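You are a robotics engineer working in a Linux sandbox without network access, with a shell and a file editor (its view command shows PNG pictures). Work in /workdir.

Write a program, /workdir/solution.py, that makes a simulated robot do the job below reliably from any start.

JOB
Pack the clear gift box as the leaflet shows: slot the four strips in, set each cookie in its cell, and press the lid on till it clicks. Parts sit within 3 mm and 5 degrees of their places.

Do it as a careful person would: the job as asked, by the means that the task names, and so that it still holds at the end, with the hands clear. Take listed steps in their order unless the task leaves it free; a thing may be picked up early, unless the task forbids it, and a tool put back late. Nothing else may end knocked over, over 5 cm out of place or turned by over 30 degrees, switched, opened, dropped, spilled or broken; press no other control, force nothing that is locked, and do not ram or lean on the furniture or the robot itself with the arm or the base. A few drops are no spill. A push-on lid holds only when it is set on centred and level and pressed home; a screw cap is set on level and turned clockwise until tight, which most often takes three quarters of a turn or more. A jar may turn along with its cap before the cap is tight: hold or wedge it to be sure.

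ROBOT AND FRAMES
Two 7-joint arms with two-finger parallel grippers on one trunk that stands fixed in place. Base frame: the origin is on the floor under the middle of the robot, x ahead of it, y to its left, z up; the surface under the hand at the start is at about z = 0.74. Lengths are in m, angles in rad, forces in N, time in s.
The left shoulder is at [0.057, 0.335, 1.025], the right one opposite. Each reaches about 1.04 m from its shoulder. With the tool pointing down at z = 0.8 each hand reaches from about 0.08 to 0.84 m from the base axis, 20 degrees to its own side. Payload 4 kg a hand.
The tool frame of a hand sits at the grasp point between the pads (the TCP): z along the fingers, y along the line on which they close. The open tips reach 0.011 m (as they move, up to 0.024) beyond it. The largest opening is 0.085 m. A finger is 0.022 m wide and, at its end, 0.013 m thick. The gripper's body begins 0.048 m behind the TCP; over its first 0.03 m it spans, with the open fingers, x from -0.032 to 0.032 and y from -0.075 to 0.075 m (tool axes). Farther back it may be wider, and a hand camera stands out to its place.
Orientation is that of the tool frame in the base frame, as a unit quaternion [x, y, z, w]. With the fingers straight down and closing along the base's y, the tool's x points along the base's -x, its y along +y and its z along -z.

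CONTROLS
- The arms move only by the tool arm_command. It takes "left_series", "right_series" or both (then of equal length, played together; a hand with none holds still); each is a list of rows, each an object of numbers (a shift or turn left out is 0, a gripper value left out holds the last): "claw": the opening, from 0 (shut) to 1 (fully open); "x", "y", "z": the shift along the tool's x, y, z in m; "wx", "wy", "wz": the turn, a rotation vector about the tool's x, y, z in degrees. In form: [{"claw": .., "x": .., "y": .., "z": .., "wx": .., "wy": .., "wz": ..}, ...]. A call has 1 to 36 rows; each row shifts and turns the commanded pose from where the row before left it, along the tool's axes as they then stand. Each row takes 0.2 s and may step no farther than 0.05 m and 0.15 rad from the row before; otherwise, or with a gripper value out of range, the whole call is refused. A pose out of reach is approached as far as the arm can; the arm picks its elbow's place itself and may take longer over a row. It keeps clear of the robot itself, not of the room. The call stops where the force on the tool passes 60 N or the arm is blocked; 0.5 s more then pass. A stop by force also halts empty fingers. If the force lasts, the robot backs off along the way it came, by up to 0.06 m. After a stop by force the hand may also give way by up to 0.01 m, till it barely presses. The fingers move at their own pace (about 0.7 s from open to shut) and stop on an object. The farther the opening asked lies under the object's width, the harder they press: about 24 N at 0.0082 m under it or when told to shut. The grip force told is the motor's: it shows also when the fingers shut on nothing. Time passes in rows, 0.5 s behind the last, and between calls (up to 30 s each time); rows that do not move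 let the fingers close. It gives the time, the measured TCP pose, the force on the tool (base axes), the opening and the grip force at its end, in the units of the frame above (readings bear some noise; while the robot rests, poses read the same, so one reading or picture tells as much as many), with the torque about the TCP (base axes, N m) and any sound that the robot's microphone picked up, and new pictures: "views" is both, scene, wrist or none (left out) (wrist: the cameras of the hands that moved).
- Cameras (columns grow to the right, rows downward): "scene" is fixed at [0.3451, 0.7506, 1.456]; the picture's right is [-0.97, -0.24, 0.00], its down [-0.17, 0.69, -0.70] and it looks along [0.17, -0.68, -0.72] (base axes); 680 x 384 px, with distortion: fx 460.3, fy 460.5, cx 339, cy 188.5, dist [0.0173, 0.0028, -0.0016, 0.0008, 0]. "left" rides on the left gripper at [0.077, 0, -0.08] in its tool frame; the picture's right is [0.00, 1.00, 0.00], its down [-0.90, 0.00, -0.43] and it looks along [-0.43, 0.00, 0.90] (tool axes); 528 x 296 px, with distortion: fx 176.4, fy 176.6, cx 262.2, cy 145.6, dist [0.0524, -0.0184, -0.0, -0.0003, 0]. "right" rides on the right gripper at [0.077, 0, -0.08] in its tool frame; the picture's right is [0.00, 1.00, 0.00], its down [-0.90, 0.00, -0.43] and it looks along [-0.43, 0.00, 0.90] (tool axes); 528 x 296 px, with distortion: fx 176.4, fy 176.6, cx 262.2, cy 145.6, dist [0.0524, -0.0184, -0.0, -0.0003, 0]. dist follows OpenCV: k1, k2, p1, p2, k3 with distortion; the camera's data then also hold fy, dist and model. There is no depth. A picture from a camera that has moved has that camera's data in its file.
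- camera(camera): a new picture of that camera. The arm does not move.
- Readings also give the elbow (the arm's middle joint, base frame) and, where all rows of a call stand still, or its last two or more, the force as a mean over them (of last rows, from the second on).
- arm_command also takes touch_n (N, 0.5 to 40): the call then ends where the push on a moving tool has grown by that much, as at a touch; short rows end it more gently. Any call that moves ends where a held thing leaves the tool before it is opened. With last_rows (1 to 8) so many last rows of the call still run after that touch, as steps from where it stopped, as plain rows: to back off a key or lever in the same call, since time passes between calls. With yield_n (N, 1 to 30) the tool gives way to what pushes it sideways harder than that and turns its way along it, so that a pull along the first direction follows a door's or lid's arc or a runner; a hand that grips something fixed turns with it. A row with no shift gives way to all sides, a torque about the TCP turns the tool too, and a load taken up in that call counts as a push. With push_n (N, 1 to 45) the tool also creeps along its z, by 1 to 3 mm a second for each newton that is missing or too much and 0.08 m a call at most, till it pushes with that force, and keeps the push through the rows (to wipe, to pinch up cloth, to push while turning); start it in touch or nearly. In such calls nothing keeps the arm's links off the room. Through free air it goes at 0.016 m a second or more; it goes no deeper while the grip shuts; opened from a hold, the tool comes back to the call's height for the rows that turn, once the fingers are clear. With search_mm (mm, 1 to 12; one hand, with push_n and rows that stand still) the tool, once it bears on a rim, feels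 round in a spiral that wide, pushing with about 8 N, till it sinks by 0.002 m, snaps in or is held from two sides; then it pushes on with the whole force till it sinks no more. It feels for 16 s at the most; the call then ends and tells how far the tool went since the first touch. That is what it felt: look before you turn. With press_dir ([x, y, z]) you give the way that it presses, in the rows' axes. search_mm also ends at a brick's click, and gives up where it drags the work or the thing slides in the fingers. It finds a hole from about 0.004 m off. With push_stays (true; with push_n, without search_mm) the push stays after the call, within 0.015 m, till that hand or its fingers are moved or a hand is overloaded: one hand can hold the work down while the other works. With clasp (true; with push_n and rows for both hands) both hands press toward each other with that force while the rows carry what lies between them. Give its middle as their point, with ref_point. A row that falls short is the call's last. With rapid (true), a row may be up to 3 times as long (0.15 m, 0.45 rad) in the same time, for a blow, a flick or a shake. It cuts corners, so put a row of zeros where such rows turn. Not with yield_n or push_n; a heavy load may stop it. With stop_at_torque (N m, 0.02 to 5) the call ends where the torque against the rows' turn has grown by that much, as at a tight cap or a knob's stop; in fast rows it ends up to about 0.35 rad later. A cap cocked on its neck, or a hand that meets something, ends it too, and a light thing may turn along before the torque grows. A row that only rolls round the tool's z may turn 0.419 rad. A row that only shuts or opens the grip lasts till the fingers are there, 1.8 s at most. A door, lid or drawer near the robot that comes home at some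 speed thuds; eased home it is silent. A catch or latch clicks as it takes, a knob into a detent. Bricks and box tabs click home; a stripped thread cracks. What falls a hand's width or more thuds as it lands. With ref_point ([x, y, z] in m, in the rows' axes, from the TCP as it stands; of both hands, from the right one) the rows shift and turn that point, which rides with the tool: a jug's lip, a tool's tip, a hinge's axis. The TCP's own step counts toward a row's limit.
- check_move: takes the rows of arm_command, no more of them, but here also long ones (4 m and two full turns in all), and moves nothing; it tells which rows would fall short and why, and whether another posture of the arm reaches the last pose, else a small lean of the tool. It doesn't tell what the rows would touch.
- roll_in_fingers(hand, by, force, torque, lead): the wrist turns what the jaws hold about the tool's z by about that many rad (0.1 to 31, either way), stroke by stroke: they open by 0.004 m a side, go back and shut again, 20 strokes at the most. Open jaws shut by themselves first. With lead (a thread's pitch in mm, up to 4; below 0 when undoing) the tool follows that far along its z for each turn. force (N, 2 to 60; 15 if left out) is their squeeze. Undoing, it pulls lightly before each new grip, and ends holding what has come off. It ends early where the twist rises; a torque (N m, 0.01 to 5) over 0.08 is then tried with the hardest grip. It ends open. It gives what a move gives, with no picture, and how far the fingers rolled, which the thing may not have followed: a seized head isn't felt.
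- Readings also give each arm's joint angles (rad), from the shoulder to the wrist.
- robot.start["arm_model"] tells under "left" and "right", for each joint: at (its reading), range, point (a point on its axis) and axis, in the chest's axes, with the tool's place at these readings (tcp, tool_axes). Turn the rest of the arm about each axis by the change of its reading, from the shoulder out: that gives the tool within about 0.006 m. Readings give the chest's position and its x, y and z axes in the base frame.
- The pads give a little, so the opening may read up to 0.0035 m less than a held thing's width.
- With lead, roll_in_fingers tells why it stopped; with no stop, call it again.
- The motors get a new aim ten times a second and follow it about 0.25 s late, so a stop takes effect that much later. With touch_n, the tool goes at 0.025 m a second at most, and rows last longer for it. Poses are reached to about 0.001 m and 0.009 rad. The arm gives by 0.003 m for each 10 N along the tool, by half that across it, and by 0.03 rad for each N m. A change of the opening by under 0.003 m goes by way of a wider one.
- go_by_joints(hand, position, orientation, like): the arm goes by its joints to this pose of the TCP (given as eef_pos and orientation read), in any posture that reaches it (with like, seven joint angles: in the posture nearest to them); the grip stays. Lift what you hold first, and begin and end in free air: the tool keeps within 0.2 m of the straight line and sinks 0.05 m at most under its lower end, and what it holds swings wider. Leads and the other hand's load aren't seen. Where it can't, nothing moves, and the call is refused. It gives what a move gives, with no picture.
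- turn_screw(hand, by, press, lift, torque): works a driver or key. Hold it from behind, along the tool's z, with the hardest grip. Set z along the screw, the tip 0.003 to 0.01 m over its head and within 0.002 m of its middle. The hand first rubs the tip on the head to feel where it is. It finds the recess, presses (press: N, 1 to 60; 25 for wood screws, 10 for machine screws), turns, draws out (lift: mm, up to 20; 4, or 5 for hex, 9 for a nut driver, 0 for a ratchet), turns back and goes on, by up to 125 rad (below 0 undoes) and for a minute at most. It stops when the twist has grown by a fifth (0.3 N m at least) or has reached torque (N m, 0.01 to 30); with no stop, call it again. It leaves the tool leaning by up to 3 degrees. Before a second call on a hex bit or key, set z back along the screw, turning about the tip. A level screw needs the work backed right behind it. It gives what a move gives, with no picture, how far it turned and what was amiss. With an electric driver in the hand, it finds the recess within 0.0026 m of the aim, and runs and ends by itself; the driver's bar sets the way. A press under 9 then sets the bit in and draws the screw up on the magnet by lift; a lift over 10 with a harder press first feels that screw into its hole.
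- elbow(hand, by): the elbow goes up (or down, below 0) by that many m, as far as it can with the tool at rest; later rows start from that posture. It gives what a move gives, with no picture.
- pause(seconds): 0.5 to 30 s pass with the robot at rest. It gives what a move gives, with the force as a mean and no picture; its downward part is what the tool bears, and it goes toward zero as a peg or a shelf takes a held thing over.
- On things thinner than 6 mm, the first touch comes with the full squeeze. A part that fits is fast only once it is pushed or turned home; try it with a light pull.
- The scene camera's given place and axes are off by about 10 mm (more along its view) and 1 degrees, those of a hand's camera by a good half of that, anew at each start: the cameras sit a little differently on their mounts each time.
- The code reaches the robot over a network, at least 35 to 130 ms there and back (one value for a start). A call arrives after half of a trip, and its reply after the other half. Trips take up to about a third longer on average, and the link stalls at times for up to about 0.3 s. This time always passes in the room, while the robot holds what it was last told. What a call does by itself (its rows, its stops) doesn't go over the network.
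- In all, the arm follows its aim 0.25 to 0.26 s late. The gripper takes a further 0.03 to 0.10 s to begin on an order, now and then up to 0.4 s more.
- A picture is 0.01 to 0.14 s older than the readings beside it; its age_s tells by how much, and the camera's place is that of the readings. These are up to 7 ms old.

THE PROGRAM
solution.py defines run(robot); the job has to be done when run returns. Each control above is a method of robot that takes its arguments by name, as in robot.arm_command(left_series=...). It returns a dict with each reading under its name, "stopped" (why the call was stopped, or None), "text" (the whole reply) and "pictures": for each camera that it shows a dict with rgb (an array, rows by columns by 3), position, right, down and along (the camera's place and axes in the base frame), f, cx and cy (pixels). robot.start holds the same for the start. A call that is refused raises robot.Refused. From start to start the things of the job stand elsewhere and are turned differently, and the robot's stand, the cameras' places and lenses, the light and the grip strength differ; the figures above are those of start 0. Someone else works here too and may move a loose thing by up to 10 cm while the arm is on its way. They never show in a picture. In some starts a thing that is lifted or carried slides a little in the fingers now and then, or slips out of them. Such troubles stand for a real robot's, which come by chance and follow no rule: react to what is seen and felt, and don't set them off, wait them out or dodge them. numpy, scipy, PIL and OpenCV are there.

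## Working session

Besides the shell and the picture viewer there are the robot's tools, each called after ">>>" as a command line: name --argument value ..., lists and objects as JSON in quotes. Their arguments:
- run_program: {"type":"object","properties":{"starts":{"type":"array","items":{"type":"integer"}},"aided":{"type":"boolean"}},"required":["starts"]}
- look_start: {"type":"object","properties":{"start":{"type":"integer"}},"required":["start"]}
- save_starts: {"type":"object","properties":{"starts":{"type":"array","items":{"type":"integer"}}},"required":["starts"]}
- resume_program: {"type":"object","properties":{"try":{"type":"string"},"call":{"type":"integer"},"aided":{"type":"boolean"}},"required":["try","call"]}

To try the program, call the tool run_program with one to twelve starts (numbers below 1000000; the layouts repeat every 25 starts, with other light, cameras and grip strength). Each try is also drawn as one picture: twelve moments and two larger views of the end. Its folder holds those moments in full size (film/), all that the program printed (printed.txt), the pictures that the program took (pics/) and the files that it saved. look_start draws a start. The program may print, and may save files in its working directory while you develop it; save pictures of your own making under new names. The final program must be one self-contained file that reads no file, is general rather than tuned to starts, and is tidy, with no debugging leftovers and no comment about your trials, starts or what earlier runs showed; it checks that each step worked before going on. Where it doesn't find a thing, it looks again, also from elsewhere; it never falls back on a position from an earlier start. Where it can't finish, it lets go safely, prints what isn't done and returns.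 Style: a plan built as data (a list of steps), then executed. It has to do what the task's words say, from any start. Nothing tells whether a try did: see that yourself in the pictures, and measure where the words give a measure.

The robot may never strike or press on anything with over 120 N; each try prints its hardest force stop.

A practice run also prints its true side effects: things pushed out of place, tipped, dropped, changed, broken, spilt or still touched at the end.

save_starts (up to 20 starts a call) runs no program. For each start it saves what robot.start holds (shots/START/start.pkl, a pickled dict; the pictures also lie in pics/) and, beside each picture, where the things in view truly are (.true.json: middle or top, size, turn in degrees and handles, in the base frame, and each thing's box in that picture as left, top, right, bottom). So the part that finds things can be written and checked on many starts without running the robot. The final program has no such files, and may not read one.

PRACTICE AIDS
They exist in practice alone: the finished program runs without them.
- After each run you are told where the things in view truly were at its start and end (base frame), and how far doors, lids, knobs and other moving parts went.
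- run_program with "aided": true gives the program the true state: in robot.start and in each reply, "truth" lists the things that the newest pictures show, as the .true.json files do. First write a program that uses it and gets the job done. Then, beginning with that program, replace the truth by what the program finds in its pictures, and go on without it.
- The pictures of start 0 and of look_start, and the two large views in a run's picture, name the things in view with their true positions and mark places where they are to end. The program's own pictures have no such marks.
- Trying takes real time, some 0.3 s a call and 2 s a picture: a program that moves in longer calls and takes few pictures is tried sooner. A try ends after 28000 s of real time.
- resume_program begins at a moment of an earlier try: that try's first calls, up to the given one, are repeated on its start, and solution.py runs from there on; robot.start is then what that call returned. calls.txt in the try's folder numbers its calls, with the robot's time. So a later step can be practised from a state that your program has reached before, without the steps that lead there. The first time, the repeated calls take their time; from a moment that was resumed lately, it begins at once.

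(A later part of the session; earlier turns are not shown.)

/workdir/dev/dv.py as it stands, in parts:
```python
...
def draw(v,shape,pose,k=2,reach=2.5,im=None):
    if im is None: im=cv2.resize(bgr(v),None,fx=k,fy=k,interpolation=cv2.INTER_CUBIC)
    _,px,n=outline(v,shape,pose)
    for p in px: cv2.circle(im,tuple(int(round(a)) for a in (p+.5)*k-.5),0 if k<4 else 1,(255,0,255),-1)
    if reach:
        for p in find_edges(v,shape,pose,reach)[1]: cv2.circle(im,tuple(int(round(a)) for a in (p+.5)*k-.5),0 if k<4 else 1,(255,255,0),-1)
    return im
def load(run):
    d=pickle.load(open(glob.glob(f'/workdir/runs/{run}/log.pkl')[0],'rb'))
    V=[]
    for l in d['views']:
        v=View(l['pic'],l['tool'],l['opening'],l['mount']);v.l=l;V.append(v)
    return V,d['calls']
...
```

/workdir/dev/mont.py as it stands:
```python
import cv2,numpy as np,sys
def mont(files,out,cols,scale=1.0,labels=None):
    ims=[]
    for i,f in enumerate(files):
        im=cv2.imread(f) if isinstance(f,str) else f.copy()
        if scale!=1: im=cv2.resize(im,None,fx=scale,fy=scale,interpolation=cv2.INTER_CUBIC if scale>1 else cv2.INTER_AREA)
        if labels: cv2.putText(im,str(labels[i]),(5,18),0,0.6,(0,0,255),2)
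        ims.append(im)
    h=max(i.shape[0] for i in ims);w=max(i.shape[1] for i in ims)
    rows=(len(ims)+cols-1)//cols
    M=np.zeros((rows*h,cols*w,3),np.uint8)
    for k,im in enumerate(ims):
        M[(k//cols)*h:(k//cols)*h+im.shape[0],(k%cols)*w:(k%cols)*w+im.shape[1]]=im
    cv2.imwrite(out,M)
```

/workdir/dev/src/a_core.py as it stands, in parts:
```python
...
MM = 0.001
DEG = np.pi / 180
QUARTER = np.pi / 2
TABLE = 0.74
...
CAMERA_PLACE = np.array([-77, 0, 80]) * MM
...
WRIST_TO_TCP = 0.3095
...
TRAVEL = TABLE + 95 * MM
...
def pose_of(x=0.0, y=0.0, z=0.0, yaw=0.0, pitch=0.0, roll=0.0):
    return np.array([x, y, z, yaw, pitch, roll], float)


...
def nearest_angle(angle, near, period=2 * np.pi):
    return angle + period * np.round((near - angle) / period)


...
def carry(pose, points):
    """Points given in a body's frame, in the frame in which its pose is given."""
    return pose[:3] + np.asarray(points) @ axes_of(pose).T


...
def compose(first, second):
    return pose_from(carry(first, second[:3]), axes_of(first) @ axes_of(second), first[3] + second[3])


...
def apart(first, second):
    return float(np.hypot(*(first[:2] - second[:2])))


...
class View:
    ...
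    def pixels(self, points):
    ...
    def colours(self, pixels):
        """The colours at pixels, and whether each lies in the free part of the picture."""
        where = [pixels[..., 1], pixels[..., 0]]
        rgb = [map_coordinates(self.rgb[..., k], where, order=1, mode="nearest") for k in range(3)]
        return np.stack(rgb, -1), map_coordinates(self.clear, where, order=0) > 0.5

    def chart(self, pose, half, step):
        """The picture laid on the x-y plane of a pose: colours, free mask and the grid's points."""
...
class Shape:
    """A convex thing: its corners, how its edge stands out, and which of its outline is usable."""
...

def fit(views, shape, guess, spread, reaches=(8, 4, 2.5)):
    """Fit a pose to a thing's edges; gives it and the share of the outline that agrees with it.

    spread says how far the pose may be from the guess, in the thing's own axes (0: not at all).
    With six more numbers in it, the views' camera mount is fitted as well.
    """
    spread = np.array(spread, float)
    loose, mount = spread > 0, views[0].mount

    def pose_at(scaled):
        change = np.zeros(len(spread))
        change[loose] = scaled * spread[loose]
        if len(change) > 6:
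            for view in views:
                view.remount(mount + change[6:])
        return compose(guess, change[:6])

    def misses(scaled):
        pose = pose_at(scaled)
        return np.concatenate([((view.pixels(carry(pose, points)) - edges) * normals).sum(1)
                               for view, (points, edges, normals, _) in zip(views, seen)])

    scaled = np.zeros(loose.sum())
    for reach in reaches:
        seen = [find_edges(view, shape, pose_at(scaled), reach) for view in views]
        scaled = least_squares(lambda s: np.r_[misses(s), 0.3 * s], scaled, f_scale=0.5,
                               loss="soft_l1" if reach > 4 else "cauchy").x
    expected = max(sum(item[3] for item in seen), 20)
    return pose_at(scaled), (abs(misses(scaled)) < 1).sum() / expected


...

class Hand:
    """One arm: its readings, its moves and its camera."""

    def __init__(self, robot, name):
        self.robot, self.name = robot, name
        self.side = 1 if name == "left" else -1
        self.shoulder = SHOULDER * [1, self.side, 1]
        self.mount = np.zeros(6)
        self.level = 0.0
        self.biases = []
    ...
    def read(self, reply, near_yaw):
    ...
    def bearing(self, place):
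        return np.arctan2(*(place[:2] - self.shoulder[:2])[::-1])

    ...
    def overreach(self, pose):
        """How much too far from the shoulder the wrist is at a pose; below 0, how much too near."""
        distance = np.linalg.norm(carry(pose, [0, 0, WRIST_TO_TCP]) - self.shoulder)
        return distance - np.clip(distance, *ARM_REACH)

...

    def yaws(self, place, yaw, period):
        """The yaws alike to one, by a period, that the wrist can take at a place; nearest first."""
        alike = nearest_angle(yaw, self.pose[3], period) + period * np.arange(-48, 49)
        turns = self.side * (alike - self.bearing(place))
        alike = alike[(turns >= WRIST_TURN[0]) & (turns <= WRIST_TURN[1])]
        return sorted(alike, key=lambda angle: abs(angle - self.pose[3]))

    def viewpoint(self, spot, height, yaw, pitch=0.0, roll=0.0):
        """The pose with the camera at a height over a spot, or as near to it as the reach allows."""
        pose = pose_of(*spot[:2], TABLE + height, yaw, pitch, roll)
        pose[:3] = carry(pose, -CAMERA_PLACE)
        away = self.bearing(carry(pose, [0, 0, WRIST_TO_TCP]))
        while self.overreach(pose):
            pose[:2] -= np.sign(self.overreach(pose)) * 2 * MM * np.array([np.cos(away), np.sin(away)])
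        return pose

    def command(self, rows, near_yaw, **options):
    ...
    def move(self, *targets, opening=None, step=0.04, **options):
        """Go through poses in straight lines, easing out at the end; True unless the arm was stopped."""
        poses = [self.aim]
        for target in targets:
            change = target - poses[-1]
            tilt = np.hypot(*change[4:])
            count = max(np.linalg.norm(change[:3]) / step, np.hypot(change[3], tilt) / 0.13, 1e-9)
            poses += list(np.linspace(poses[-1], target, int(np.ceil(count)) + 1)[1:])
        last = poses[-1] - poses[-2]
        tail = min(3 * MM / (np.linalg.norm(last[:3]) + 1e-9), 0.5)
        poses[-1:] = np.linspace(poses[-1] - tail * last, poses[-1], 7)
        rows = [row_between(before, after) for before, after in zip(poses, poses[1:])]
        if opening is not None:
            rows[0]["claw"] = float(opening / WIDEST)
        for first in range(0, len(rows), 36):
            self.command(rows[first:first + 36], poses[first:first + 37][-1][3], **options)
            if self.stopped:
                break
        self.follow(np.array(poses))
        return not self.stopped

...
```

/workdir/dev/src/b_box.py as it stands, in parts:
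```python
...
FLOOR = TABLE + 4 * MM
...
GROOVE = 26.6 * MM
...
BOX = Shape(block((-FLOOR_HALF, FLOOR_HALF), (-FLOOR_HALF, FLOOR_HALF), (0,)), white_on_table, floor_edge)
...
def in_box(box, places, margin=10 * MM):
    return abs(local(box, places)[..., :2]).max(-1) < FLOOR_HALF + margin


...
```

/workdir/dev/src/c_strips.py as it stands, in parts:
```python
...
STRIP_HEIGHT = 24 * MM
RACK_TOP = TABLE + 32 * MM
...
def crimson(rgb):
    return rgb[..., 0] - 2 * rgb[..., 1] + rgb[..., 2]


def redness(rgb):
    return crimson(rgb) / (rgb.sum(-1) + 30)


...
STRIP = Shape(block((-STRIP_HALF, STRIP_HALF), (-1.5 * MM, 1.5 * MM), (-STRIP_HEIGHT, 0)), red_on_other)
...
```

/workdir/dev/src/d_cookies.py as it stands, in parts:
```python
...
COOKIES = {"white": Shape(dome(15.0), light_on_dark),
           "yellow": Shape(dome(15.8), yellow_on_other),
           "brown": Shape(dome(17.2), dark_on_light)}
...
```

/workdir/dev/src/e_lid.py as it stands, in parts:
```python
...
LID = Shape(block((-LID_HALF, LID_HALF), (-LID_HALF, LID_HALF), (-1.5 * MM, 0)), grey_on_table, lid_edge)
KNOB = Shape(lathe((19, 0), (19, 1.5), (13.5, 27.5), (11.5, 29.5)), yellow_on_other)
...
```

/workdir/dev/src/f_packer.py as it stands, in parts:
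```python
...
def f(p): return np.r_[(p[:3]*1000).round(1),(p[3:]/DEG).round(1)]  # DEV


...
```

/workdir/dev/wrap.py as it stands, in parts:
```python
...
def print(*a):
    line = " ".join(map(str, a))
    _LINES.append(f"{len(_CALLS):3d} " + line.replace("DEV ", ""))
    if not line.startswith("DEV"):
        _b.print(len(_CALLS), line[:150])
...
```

View /workdir/dev/m1.png

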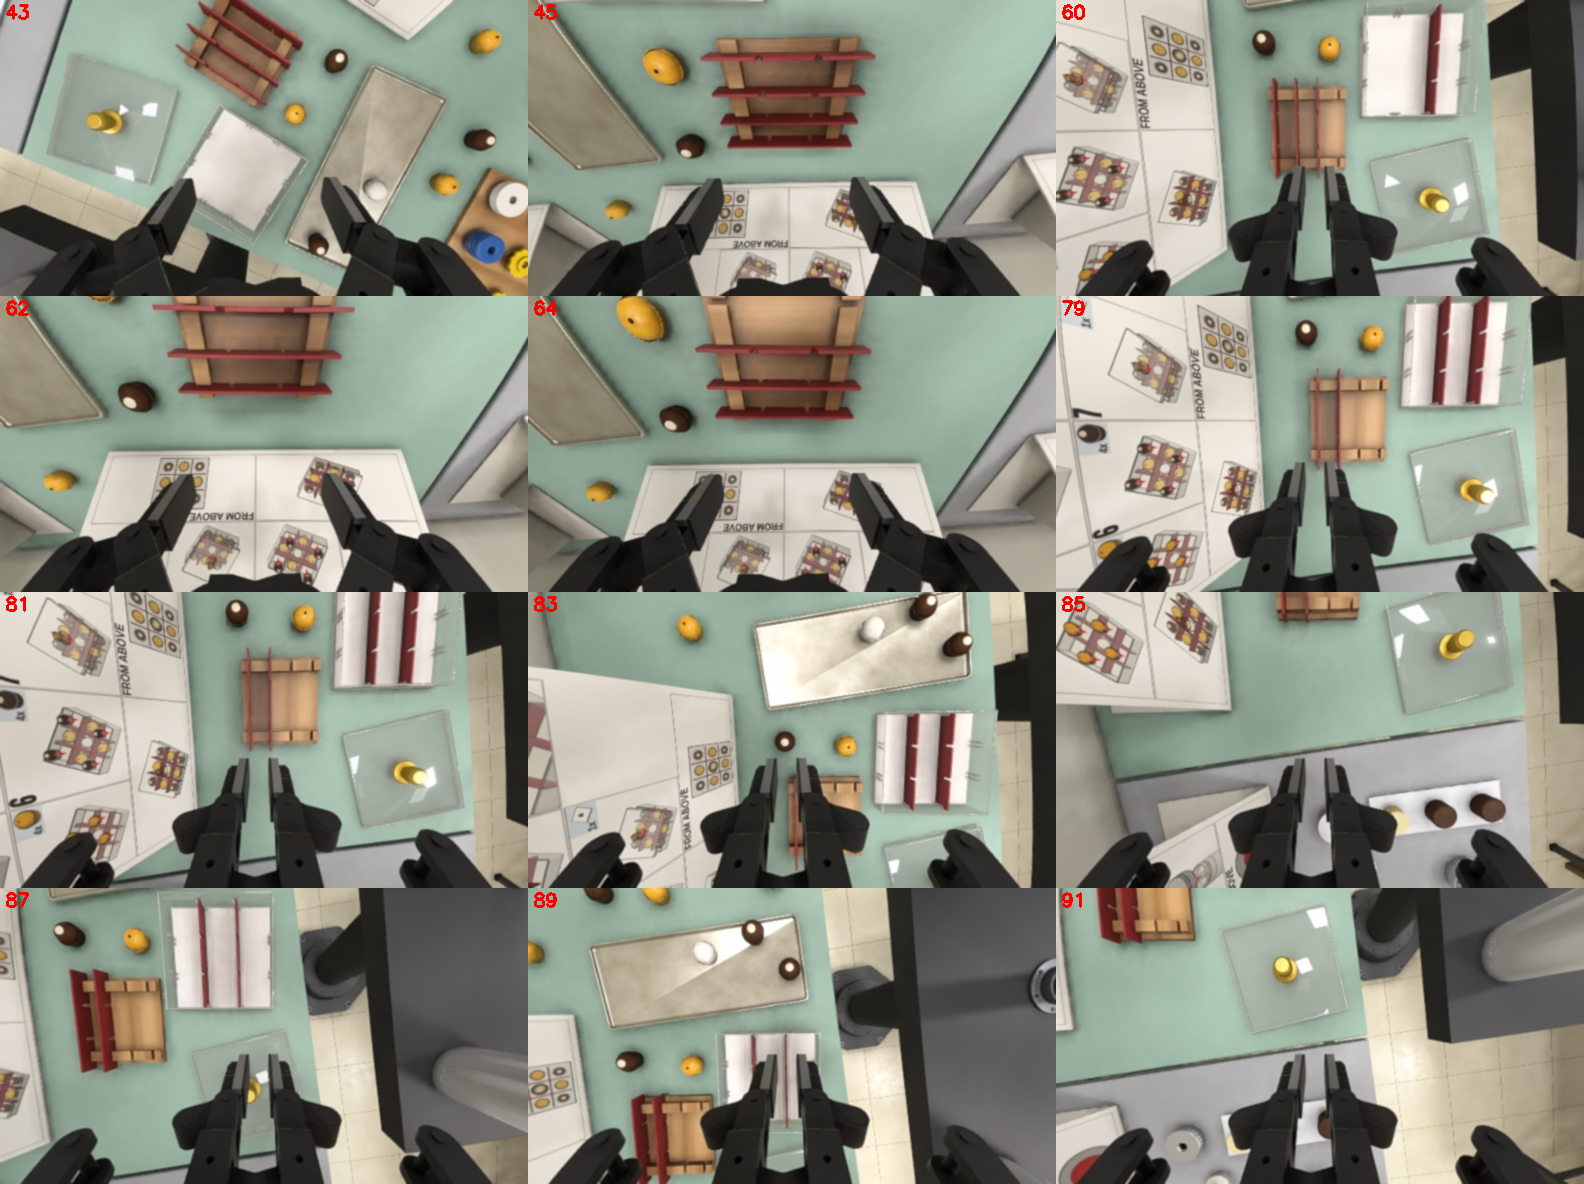

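```bash
cd /workdir/dev; cp -r src src_v3; python3 - <<'EOF'
import re
p='src/a_core.py'; s=open(p).read()
s=s.replace('''def fit(views, shape, guess, spread, reaches=(8, 4, 2.5)):
    """Fit a pose to a thing's edges; gives it and the share of the outline that agrees with it.
''','''def fit(views, shapes, guess, spread, reaches=(8, 4, 2.5)):
    """Fit a pose to the edges of a thing's shapes; gives it and the share of their outline that agrees.
''')
s=s.replace('''    loose, mount = spread > 0, views[0].mount
''','''    loose, mount, pairs = spread > 0, views[0].mount, list(product(views, shapes))
''')
s=s.replace('''for view, (points, edges, normals, _) in zip(views, seen)])''','''for (view, _), (points, edges, normals, _) in zip(pairs, seen)])''')
s=s.replace('''reach) for view in views]
        scaled''','''reach) for view, shape in pairs]
        scaled''')
s=s.replace('''class Hand:
''','''def subdivide(corners, step):
    """The poses along straight lines through some corners, a row apart."""
    poses = [corners[0]]
    for corner in corners[1:]:
        change = corner - poses[-1]
        count = max(np.linalg.norm(change[:3]) / step, np.hypot(change[3], np.hypot(*change[4:])) / 0.131, 1e-9)
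        poses += list(np.linspace(poses[-1], corner, int(np.ceil(count)) + 1)[1:])
    return poses


class Hand:
''')
s=s.replace('''    def yaws(self, place''','''    def within_reach(self, pose):
        """A pose shifted level, toward the shoulder or away from it, as far as the reach demands."""
        away = self.bearing(carry(pose, [0, 0, WRIST_TO_TCP]))
        while self.overreach(pose):
            pose = pose - np.sign(self.overreach(pose)) * MM * pose_of(np.cos(away), np.sin(away))
        return pose

    def yaws(self, place''')
s=s.replace('''        pose[:3] = carry(pose, -CAMERA_PLACE)
        away = self.bearing(carry(pose, [0, 0, WRIST_TO_TCP]))
        while self.overreach(pose):
            pose[:2] -= np.sign(self.overreach(pose)) * 2 * MM * np.array([np.cos(away), np.sin(away)])
        return pose
''','''        return self.within_reach(np.r_[carry(pose, -CAMERA_PLACE), pose[3:]])
''')
s=s.replace('''        poses = [self.aim]
        for target in targets:
            change = target - poses[-1]
            tilt = np.hypot(*change[4:])
            count = max(np.linalg.norm(change[:3]) / step, np.hypot(change[3], tilt) / 0.13, 1e-9)
            poses += list(np.linspace(poses[-1], target, int(np.ceil(count)) + 1)[1:])
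''','''        poses = subdivide([self.aim, *targets], step)
        poses[1:-1] = [self.within_reach(pose) if pose[2] > TRAVEL - 6 * MM else pose for pose in poses[1:-1]]
        poses = subdivide(poses, 1.2 * step)
''')
open(p,'w').write(s)
for p in ['src/b_box.py','src/d_cookies.py','src/e_lid.py','src/f_packer.py']:
    s=open(p).read()
    s=re.sub(r'fit\((\[view\]|views|\[hand\.look\(\)\]), (BOX|STRIP|LID|KNOB|COOKIES\[kind\]),',r'fit(\1, [\2],',s)
    open(p,'w').write(s)
EOF
grep -n "fit(" src/*.py | cut -c1-150
cat > s2.py <<'EOF'
from dv import *
def top_edge(points, eye): return points[:,2] > STRIP_HEIGHT-0.1*MM
def seat(turn,side): return compose(pose_of(yaw=turn),pose_of(0,side*GROOVE,STRIP_HEIGHT))
GRID=[Shape(carry(seat(t,s),STRIP.corners),red_on_other,top_edge) for t in (QUARTER,0) for s in (1,-1)]
V,C=load('018_start0')
rng=np.random.default_rng(0)
ims=[]
for v in V:
    if v.l['n']>160 and v.l['where'][-1] in('set_cookie','press_lid') or (v.l['n']>160 and 'see_box' in v.l['where']):
        T=[t for t in v.l['truth'] if 'gift box' in t['name']]
        if not T: continue
        t=T[0]; box=pose_of(*t['centre'][:2],FLOOR,nearest_angle(t['yaw']*DEG,0,QUARTER))
        out=[]
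        for shapes in ([BOX],GRID,[BOX]+GRID):
            p,a=fit([v],shapes,box,[.01,.01,0,.1,0,0],(4,2.5) if shapes is GRID else (8,4,2.5))
            out.append(f"{f(p-box)[[0,1,3]]} {a:.2f}")
        bad=[]
        for k in range(6):
            d=rng.uniform(0.015,0.08); an=rng.uniform(0,6.28)
            p,a=fit([v],GRID,box+pose_of(d*np.cos(an),d*np.sin(an)),[.01,.01,0,.1,0,0],(4,2.5))
            if apart(p,box)>0.003: bad.append(a)
        print(v.l['n'],v.l['where'][-1][:6],*out,'bad',round(max(bad),2),sep=' | ')
        if v.l['where'][-1] in('set_cookie','press_lid'):
            im=None
            for s in GRID: im=draw(v,s,box,1,2.5,im)
            ims.append(im)
mont(ims[:12],'m1.png',3)
EOF
python3 s2.py
```

```text
src/a_core.py:203:def fit(views, shapes, guess, spread, reaches=(8, 4, 2.5)):
src/b_box.py:49:    pose, agreement = fit([view], [BOX], guess, [0.01, 0.01, 0, 0.1, 0, 0])
src/b_box.py:64:    box, agreement = fit(views, [BOX], box, [0.02, 0.02, 0.002, 0.1, 0, 0] + [0.01] * 3 + [0.015] * 3,
src/d_cookies.py:79:    pose, agreement = fit([view], [COOKIES[kind]], guess, [0.004, 0.004, 0, 0, 0, 0], (5, 3.5, 2.5))
src/e_lid.py:44:            lids.append(turn_lid(view, fit([view], [KNOB], guess, [0.005, 0.005, 0, 0, 0, 0], (5, 2.5))[0]))
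src/f_packer.py:126:        strip, agreement = fit([hand.look()], [STRIP], strip, [0.005, 0.005, 0, 0.05, 0, 0], (10, 5, 2.5))
src/f_packer.py:134:        strip, agreement = fit([view], [STRIP], compose(view.tool, STRIP_HELD), [0.005, 0.002, 0, 0.02, 0, 0], (10, 5, 2.5))
src/f_packer.py:260:        lid = fit([hand.look()], [LID], lid, [0.005, 0.005, 0, 0.05, 0, 0])[0]
src/f_packer.py:262:        lid, agreement = fit([hand.look()], [LID], lid, [0.005, 0.005, 0, 0.05, 0, 0])
src/f_packer.py:271:        lid, agreement = fit([view], [LID], compose(view.tool, LID_HELD), [0.005, 0.002, 0.003, 0.03, 0.03, 0])
175 | set_co | [ 0.1   0.4  -0.38] 0.90 | [ 0.8   0.3  -0.26] 0.82 | [ 0.7   0.4  -0.29] 0.83 | bad | 0.41
180 | look_d | [ 0.2   0.1  -0.26] 0.99 | [ 0.6   0.1  -0.21] 0.91 | [ 0.5   0.1  -0.24] 0.93 | bad | 0.18
190 | set_co | [ 0.    0.4  -0.26] 0.92 | [ 1.    0.4  -0.23] 0.75 | [ 0.8   0.5  -0.37] 0.80 | bad | 0.19
195 | look_d | [ 0.1   0.3  -0.27] 0.97 | [ 0.4   0.3  -0.24] 0.92 | [ 0.3   0.3  -0.27] 0.94 | bad | 0.02
205 | set_co | [0.6  0.4  0.31] 0.86 | [ 0.5   0.1  -0.24] 0.74 | [ 0.5   0.   -0.16] 0.77 | bad | 0.0
210 | look_d | [ 0.1   0.1  -0.23] 0.95 | [ 0.6  -0.   -0.21] 0.92 | [ 0.4   0.   -0.22] 0.93 | bad | 0.02
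221 | set_co | [ 0.1   0.2  -0.36] 0.70 | [ 0.9   0.4  -0.19] 0.75 | [ 0.8   0.4  -0.21] 0.75 | bad | 0.58
226 | look_d | [ 0.1 -0.  -0.2] 0.90 | [ 0.5   0.3  -0.09] 0.96 | [ 0.3   0.2  -0.11] 0.95 | bad | 0.39
237 | set_co | [ 0.4  -0.3  -0.21] 0.80 | [ 0.8   0.1  -0.31] 0.93 | [ 0.7   0.   -0.34] 0.90 | bad | 0.16
242 | look_d | [ 0.3  -0.1  -0.27] 0.89 | [ 0.9   0.   -0.14] 0.89 | [ 0.7  -0.   -0.22] 0.90 | bad | 0.41
252 | set_co | [-0.3  -0.5  -0.48] 0.66 | [ 0.  -0.3 -0.6] 0.85 | [-0.1  -0.3  -0.57] 0.77 | bad | 0.29
257 | look_d | [ 0.1   0.1  -0.25] 0.92 | [ 0.8   0.2  -0.12] 0.88 | [ 0.6   0.2  -0.16] 0.91 | bad | 0.17
268 | set_co | [13.5   0.1  -0.14] 0.60 | [ 1.4 -0.5 -0.5] 0.76 | [ 1.3 -0.6 -0.4] 0.68 | bad | 0.14
273 | look_d | [-0.1  -0.1  -0.08] 0.75 | [ 0.8   0.1  -0.16] 0.93 | [ 0.6   0.   -0.17] 0.87 | bad | 0.35
283 | set_co | [ 1.2   0.6  -0.32] 0.39 | [ 0.7   0.6  -0.12] 0.95 | [ 0.7   0.6  -0.15] 0.81 | bad | 0.65
288 | look_d | [ 0.2  -0.1  -0.04] 0.73 | [ 0.9  0.  -0.2] 0.90 | [ 0.7  -0.   -0.18] 0.85 | bad | 0.26
298 | set_co | [-0.3   0.4  -0.33] 0.48 | [ 0.8   0.5  -0.14] 0.94 | [ 0.8   0.5  -0.16] 0.81 | bad | 0.42
303 | look_d | [ 0.7   0.3  -0.37] 0.85 | [ 0.6  -0.1  -0.12] 0.92 | [ 0.6  -0.   -0.15] 0.88 | bad | 0.43
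306 | look_d | [ 0.5  -0.5  -0.16] 0.82 | [ 0.7  -0.2  -0.11] 0.95 | [ 0.7  -0.4  -0.15] 0.91 | bad | 0.36
330 | press_ | [-0.1   4.7  -0.17] 0.35 | [0. 0. 0.] 0.00 | [-0.1   4.7  -0.17] 0.10 | bad | 0.0
332 | press_ | [-0.1  -0.   -0.11] 0.29 | [0. 0. 0.] 0.00 | [-0.1  -0.   -0.11] 0.08 | bad | 0.0
338 | press_ | [-0.8   9.8  -0.47] 0.38 | [0. 0. 0.] 0.00 | [-0.8   9.8  -0.47] 0.08 | bad | 0.0
```

View /workdir/dev/m1.png

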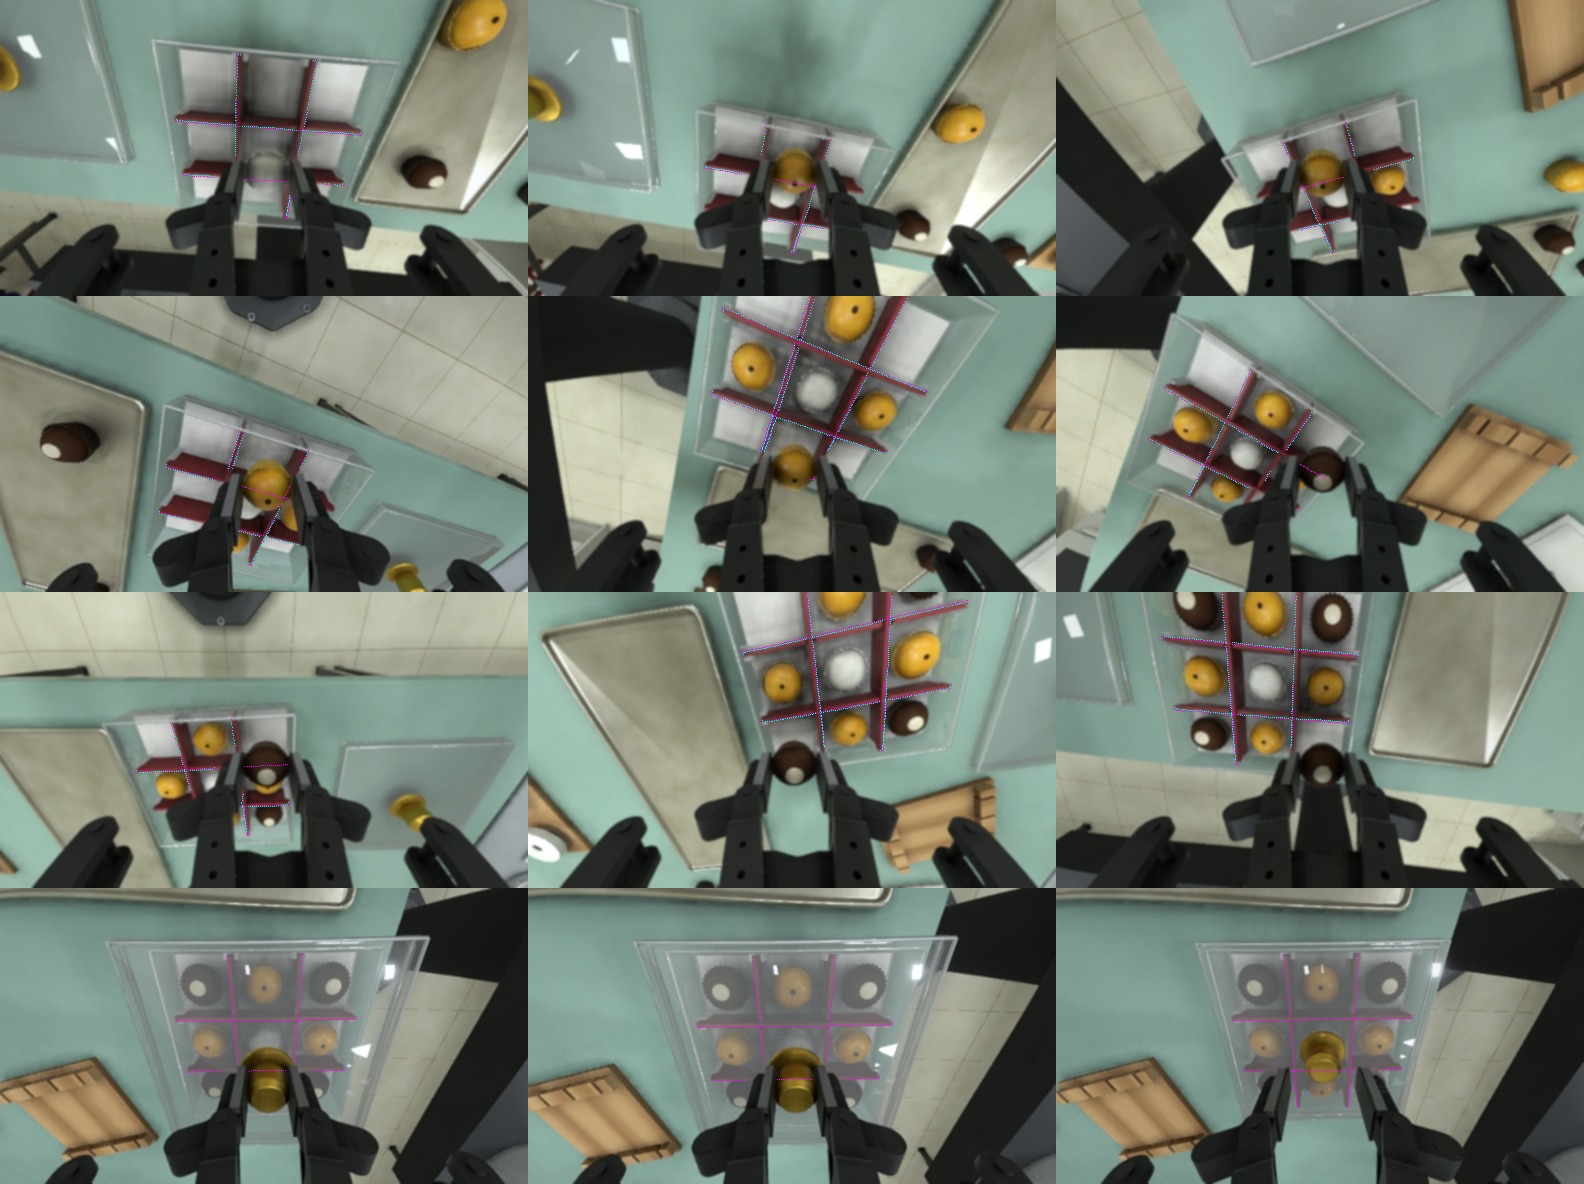

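```bash
cd /workdir/dev; cat > s2.py <<'EOF'
from dv import *
def top_edge(points, eye): return points[:,2] > STRIP_HEIGHT-0.1*MM
def seat(turn,side): return compose(pose_of(yaw=turn),pose_of(0,side*GROOVE,STRIP_HEIGHT))
V,C=load('018_start0')
for k,r0 in ((4,0.0),(4,0.02),(3,0.01)):
  def loose(i,o): return (crimson(i)-crimson(o))/k*(redness(i)>r0)
  GRID=[Shape(carry(seat(t,s),STRIP.corners),loose,top_edge) for t in (QUARTER,0) for s in (1,-1)]
  rng=np.random.default_rng(0)
  print(k,r0)
  for v in V:
    if v.l['n']>160 and v.l['where'][-1] in('set_cookie','press_lid'):
        T=[t for t in v.l['truth'] if 'gift box' in t['name']]
        if not T: continue
        t=T[0]; box=pose_of(*t['centre'][:2],FLOOR,nearest_angle(t['yaw']*DEG,0,QUARTER))
        p,a=fit([v],GRID,box,[.005,.005,0,.05,0,0],(4,2.5))
        bad=[0]
        for _ in range(25):
            d=rng.uniform(0.01,0.1); an=rng.uniform(0,6.28)
            g=box+pose_of(d*np.cos(an),d*np.sin(an))
            q,b=fit([v],GRID,g,[.005,.005,0,.05,0,0],(4,2.5))
            if apart(q,g)<0.003: bad.append(b)
        print(v.l['n'],f(p-box)[[0,1,3]],round(a,2),'bad',round(max(bad),2),end=' | ')
  print()
v=V[-2]
box=pose_of(.453,.1186,FLOOR,0.057)
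for pts in ([[0,GROOVE,.02],[.05,GROOVE,.02],[GROOVE,.05,.02]],[[0,GROOVE+.008,.024],[.05,GROOVE+.008,.024],[GROOVE+.008,.05,.024]]):
    c=v.colours(v.pixels(carry(box,np.array(pts))))[0]; print(c.round(),redness(c))
EOF
python3 s2.py
cat > s3.py <<'EOF'
from dv import *
import json,os
def red_things(view, around, gap, half=0.2, thr=0.16):
    rgb, free, points = view.chart(pose_of(*around[:2], RACK_TOP - STRIP_HEIGHT / 2), half, MM)
    red = cv2.morphologyEx(np.uint8((redness(rgb) > thr) & free), cv2.MORPH_CLOSE, np.ones((gap, gap)))
    _, labels, stats, _ = cv2.connectedComponentsWithStats(red)
    bars = []
    for label in np.flatnonzero(stats[:, cv2.CC_STAT_AREA] > 300):
        spots = points[labels == label][:, :2]
        axes = np.linalg.eigh(np.cov(spots.T))[1]
        low, high = np.percentile(spots @ axes, [0.5, 99.5], axis=0)
        width, length = high - low
        if label and 0.13 < length < 0.2:
            bars.append((pose_of(*axes @ (low + high) / 2, RACK_TOP, np.arctan2(axes[1, 1], axes[0, 1])),width,length))
    return bars
for run in sorted(os.listdir('/workdir/runs')):
    if run[:3] not in('017','018'): continue
    try: V,C=load(run)
    except Exception as e: print(run,e); continue
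    st=int(run.split('start')[1])
    T=[t for fn in glob.glob(f'/workdir/shots/{st}/pics/*scene*.true.json')+glob.glob(f'/workdir/shots/{st}/*scene*.true.json') for t in (lambda d:d if isinstance(d,list) else d.get('things',d))(json.load(open(fn)))]
    S=[t for t in T if 'strip' in t['name']]; B=[t for t in T if 'gift box' in t['name']]
    if not S: print(run,'no truth');continue
    c=np.mean([t['centre'] for t in S],0); yaw=S[0]['yaw']
    print(run,c.round(3),yaw)
    k=0
    for v in V:
        if 'search' in v.l['where'] and k<12:
            k+=1
            R=[r for r in red_things(v,v.eye,7,0.25) if not B or apart(r[0],np.array(B[0]['centre']))>0.09]
            print('   ',v.l['n'],((c-v.eye)[:2]*1000).round(),[(*((p[:2]-c[:2])*1000).round().astype(int).tolist(),round((p[3]/DEG-yaw+90)%180-90),round(w*1000),round(l*1000)) for p,w,l in R])
EOF
python3 s3.py | cut -c1-170 | head -90
```

```text
4 0.0
175 [ 0.5   0.1  -0.21] 0.88 bad 0.41 | 190 [ 0.5   0.2  -0.16] 0.82 bad 0.02 | 205 [ 0.3  -0.1  -0.41] 0.79 bad 0.08 | 221 [ 1.    0.5  -0.17] 0.8 bad 0.16 | 237 [ 0.9  0.1 -0.3] 0.96 bad 0.22 | 252 [ 0.1  -0.4  -0.42] 0.9 bad 0.6 | 268 [ 1.5  -0.7  -0.58] 0.84 bad 0.19 | 283 [ 0.7   0.6  -0.13] 0.98 bad 0.6 | 298 [ 0.7   0.5  -0.17] 0.98 bad 0.47 | 330 [ 0.7   0.3  -0.24] 0.89 bad 0.16 | 332 [ 0.5   0.5  -0.24] 0.89 bad 0.4 | 338 [ 0.3   0.8  -0.22] 0.86 bad 0.03 | 
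4 0.02
175 [ 0.5   0.2  -0.22] 0.87 bad 0.41 | 190 [ 0.5   0.2  -0.18] 0.8 bad 0.04 | 205 [ 0.3  -0.1  -0.41] 0.77 bad 0.08 | 221 [ 1.    0.5  -0.16] 0.78 bad 0.14 | 237 [ 0.9  0.1 -0.3] 0.96 bad 0.32 | 252 [ 0.1  -0.4  -0.44] 0.89 bad 0.6 | 268 [ 1.5  -0.7  -0.56] 0.84 bad 0.19 | 283 [ 0.7   0.6  -0.14] 0.97 bad 0.6 | 298 [ 0.7   0.5  -0.17] 0.98 bad 0.47 | 330 [ 0.7  0.3 -0.2] 0.87 bad 0.32 | 332 [ 0.5   0.4  -0.23] 0.86 bad 0.41 | 338 [ 0.3   0.6  -0.18] 0.81 bad 0.01 | 
3 0.01
175 [ 0.5   0.2  -0.21] 0.87 bad 0.41 | 190 [ 0.5   0.2  -0.17] 0.81 bad 0.06 | 205 [ 0.3  -0.1  -0.42] 0.79 bad 0.09 | 221 [ 1.    0.5  -0.15] 0.79 bad 0.15 | 237 [ 0.9  0.1 -0.3] 0.96 bad 0.32 | 252 [ 0.1  -0.4  -0.43] 0.9 bad 0.6 | 268 [ 1.6 -0.7 -0.6] 0.84 bad 0.19 | 283 [ 0.7   0.6  -0.14] 0.98 bad 0.6 | 298 [ 0.7   0.5  -0.16] 0.98 bad 0.48 | 330 [ 0.7   0.3  -0.23] 0.89 bad 0.33 | 332 [ 0.5   0.5  -0.23] 0.89 bad 0.35 | 338 [ 0.3  0.7 -0.2] 0.86 bad 0.02 | 
[[96. 68. 13.]
 [98. 94. 95.]
 [65. 67. 65.]] [-0.1347  0.0137 -0.0197]
[[142. 116.  38.]
 [ 89.  92.  92.]
 [ 70.  74.  72.]] [-0.1595 -0.0102 -0.0292]
017_start1 [0.569 0.114 0.758] -76.0
017_start11 [0.733 0.325 0.76 ] -98.0
017_start12 [0.552 0.207 0.76 ] -93.0
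017_start2 [0.606 0.156 0.76 ] -98.0
017_start4 [0.576 0.167 0.76 ] -108.0
017_start7 [0.665 0.186 0.758] -92.0
017_start8 [0.6  0.13 0.76] -86.0
017_start9 [0.71  0.261 0.76 ] -79.0
018_start0 [0.68 0.24 0.76] -72.0
    8 [170. 159.] []
    10 [300. 260.] []
    12 [298.  59.] []
    29 [229. 114.] []
    45 [167. 156.] []
    47 [297. 257.] []
    49 [296.  57.] []
    51 [ 38. 257.] []
    53 [36. 57.] [(-13, -9, 0, 5, 134), (17, 5, 0, 7, 146), (48, 16, 0, 9, 150)]
    76 [-19.   4.] []
    78 [38. 64.] [(50, 8, 0, 10, 135)]
    87 [-51.  -5.] [(-48, -16, 0, 7, 147)]
018_start2 [0.606 0.156 0.76 ] -98.0
    8 [96. 77.] [(-49, 2, 0, 5, 140), (-16, -1, 0, 7, 147), (16, -5, 0, 10, 149), (48, -9, 0, 12, 150)]
    25 [178.  78.] [(18, -2, 1, 17, 150), (50, -6, 0, 18, 151)]
    27 [228. 176.] []
    43 [96. 81.] [(-48, 4, 0, 6, 139), (-14, 4, 0, 7, 149), (19, 0, 0, 10, 153)]
    60 [19. -2.] [(49, -7, 0, 6, 148)]
    79 [-47.   2.] []
    81 [-31. -26.] []
    83 [-30. 174.] []
    85 [ -31. -226.] []
    87 [229. -27.] []
    89 [229. 174.] []
    91 [ 229. -226.] []
```

```bash
cd /workdir/dev; cat > s3.py <<'EOF'
from dv import *
import json,os
def spot_strip(view, box, half=0.25):
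    best = (0, None)
    for yaw in np.arange(0, 180, 3) * DEG:
        rgb, free, points = view.chart(pose_of(*view.eye[:2], RACK_TOP - 6 * MM, yaw), half, 2 * MM)
        red = np.minimum(redness(rgb), 0.3) * free * ~in_box(box, points, 25*MM)
        red = cv2.blur(cv2.dilate(red, np.ones((1, 2))), (1, 24))
        ridge = red - np.maximum(np.minimum(np.roll(red, 5, 1), np.roll(red, -5, 1)), 0)
        score = np.min([np.roll(ridge, shift, 0) for shift in (-24, 0, 24)], axis=0)[36:-36]
        index = np.unravel_index(score.argmax(), score.shape)
        if score[index] > best[0]:
            best = score[index], pose_of(*points[36:][index], yaw)
    return best
for run in sorted(os.listdir('/workdir/runs')):
    if run[:3] not in('017','018'): continue
    V,C=load(run)
    st=int(run.split('start')[1])
    T=[t for fn in glob.glob(f'/workdir/shots/{st}/pics/*scene*.true.json')+glob.glob(f'/workdir/shots/{st}/*scene*.true.json') for t in (lambda d:d if isinstance(d,list) else d.get('things',d))(json.load(open(fn)))]
    S=[t for t in T if 'strip' in t['name']]; B=[t for t in T if 'gift box' in t['name']]
    if not S or not B: print(run,'no truth');continue
    c=np.mean([t['centre'] for t in S],0); yaw=S[0]['yaw']; box=pose_of(*B[0]['centre'],B[0]['yaw']*DEG)
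    print('\n'+run,end=': ')
    k=0
    for v in V:
        if v.eye[2]>TABLE+0.28 and k<13:
            k+=1
            t0=time.time(); s,p=spot_strip(v,box); dt=time.time()-t0
            ok=p is not None and apart(p,c)<0.075 and abs((p[3]/DEG-yaw+90)%180-90)<10
            print(f"[{v.l['n']} d{apart(v.eye,c)*100:.0f} {s:.2f}{'+' if ok else '-'}]",end='')
print(dt)
EOF
python3 s3.py
```

```text
017_start1: [7 d15 0.25+][43 d12 0.21+][45 d23 0.06-][47 d39 0.03-][49 d34 0.05-]
017_start11: [7 d41 0.01-][43 d28 0.04-][45 d49 0.01-][47 d65 0.00-][49 d53 0.01-]
017_start12: [7 d21 0.19+][43 d20 0.26+][45 d29 0.03-][47 d47 0.02-][49 d44 0.02-]
017_start2: [7 d21 0.23+][43 d12 0.23+][45 d29 0.01-][47 d44 0.02-][49 d36 0.04-]
017_start4: [7 d19 0.14+][43 d14 0.24+][45 d27 0.00-][47 d43 0.02-][49 d38 0.00-]
017_start7: [7 d27 0.20+][43 d14 0.20+][45 d35 0.01-][47 d50 0.00-][49 d39 0.01-]
017_start8: [7 d18 0.25+][43 d10 0.26+][45 d26 0.02-][47 d41 0.03-][49 d34 0.07-]
017_start9: [7 d36 0.00-][43 d22 0.18+][45 d43 0.00-][47 d58 0.01-][49 d46 0.02-]
018_start0: [8 d23 0.16+][10 d40 0.00-][12 d30 0.29+][29 d26 0.22-][45 d23 0.21+][47 d39 0.00-][49 d30 0.00-][51 d26 0.10-][53 d7 0.25+][76 d2 0.18+][78 d7 0.26+][87 d5 0.21+][89 d7 0.28+]
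018_start2: [8 d12 0.30+][25 d19 0.30+][27 d29 0.12+][43 d13 0.25+][60 d2 0.23+][79 d5 0.14+][81 d4 0.15+][83 d18 0.10+][85 d23 0.02-][87 d23 0.29+][89 d29 0.04+][91 d32 0.04+][93 d38 0.02-]0.8757028579711914
```

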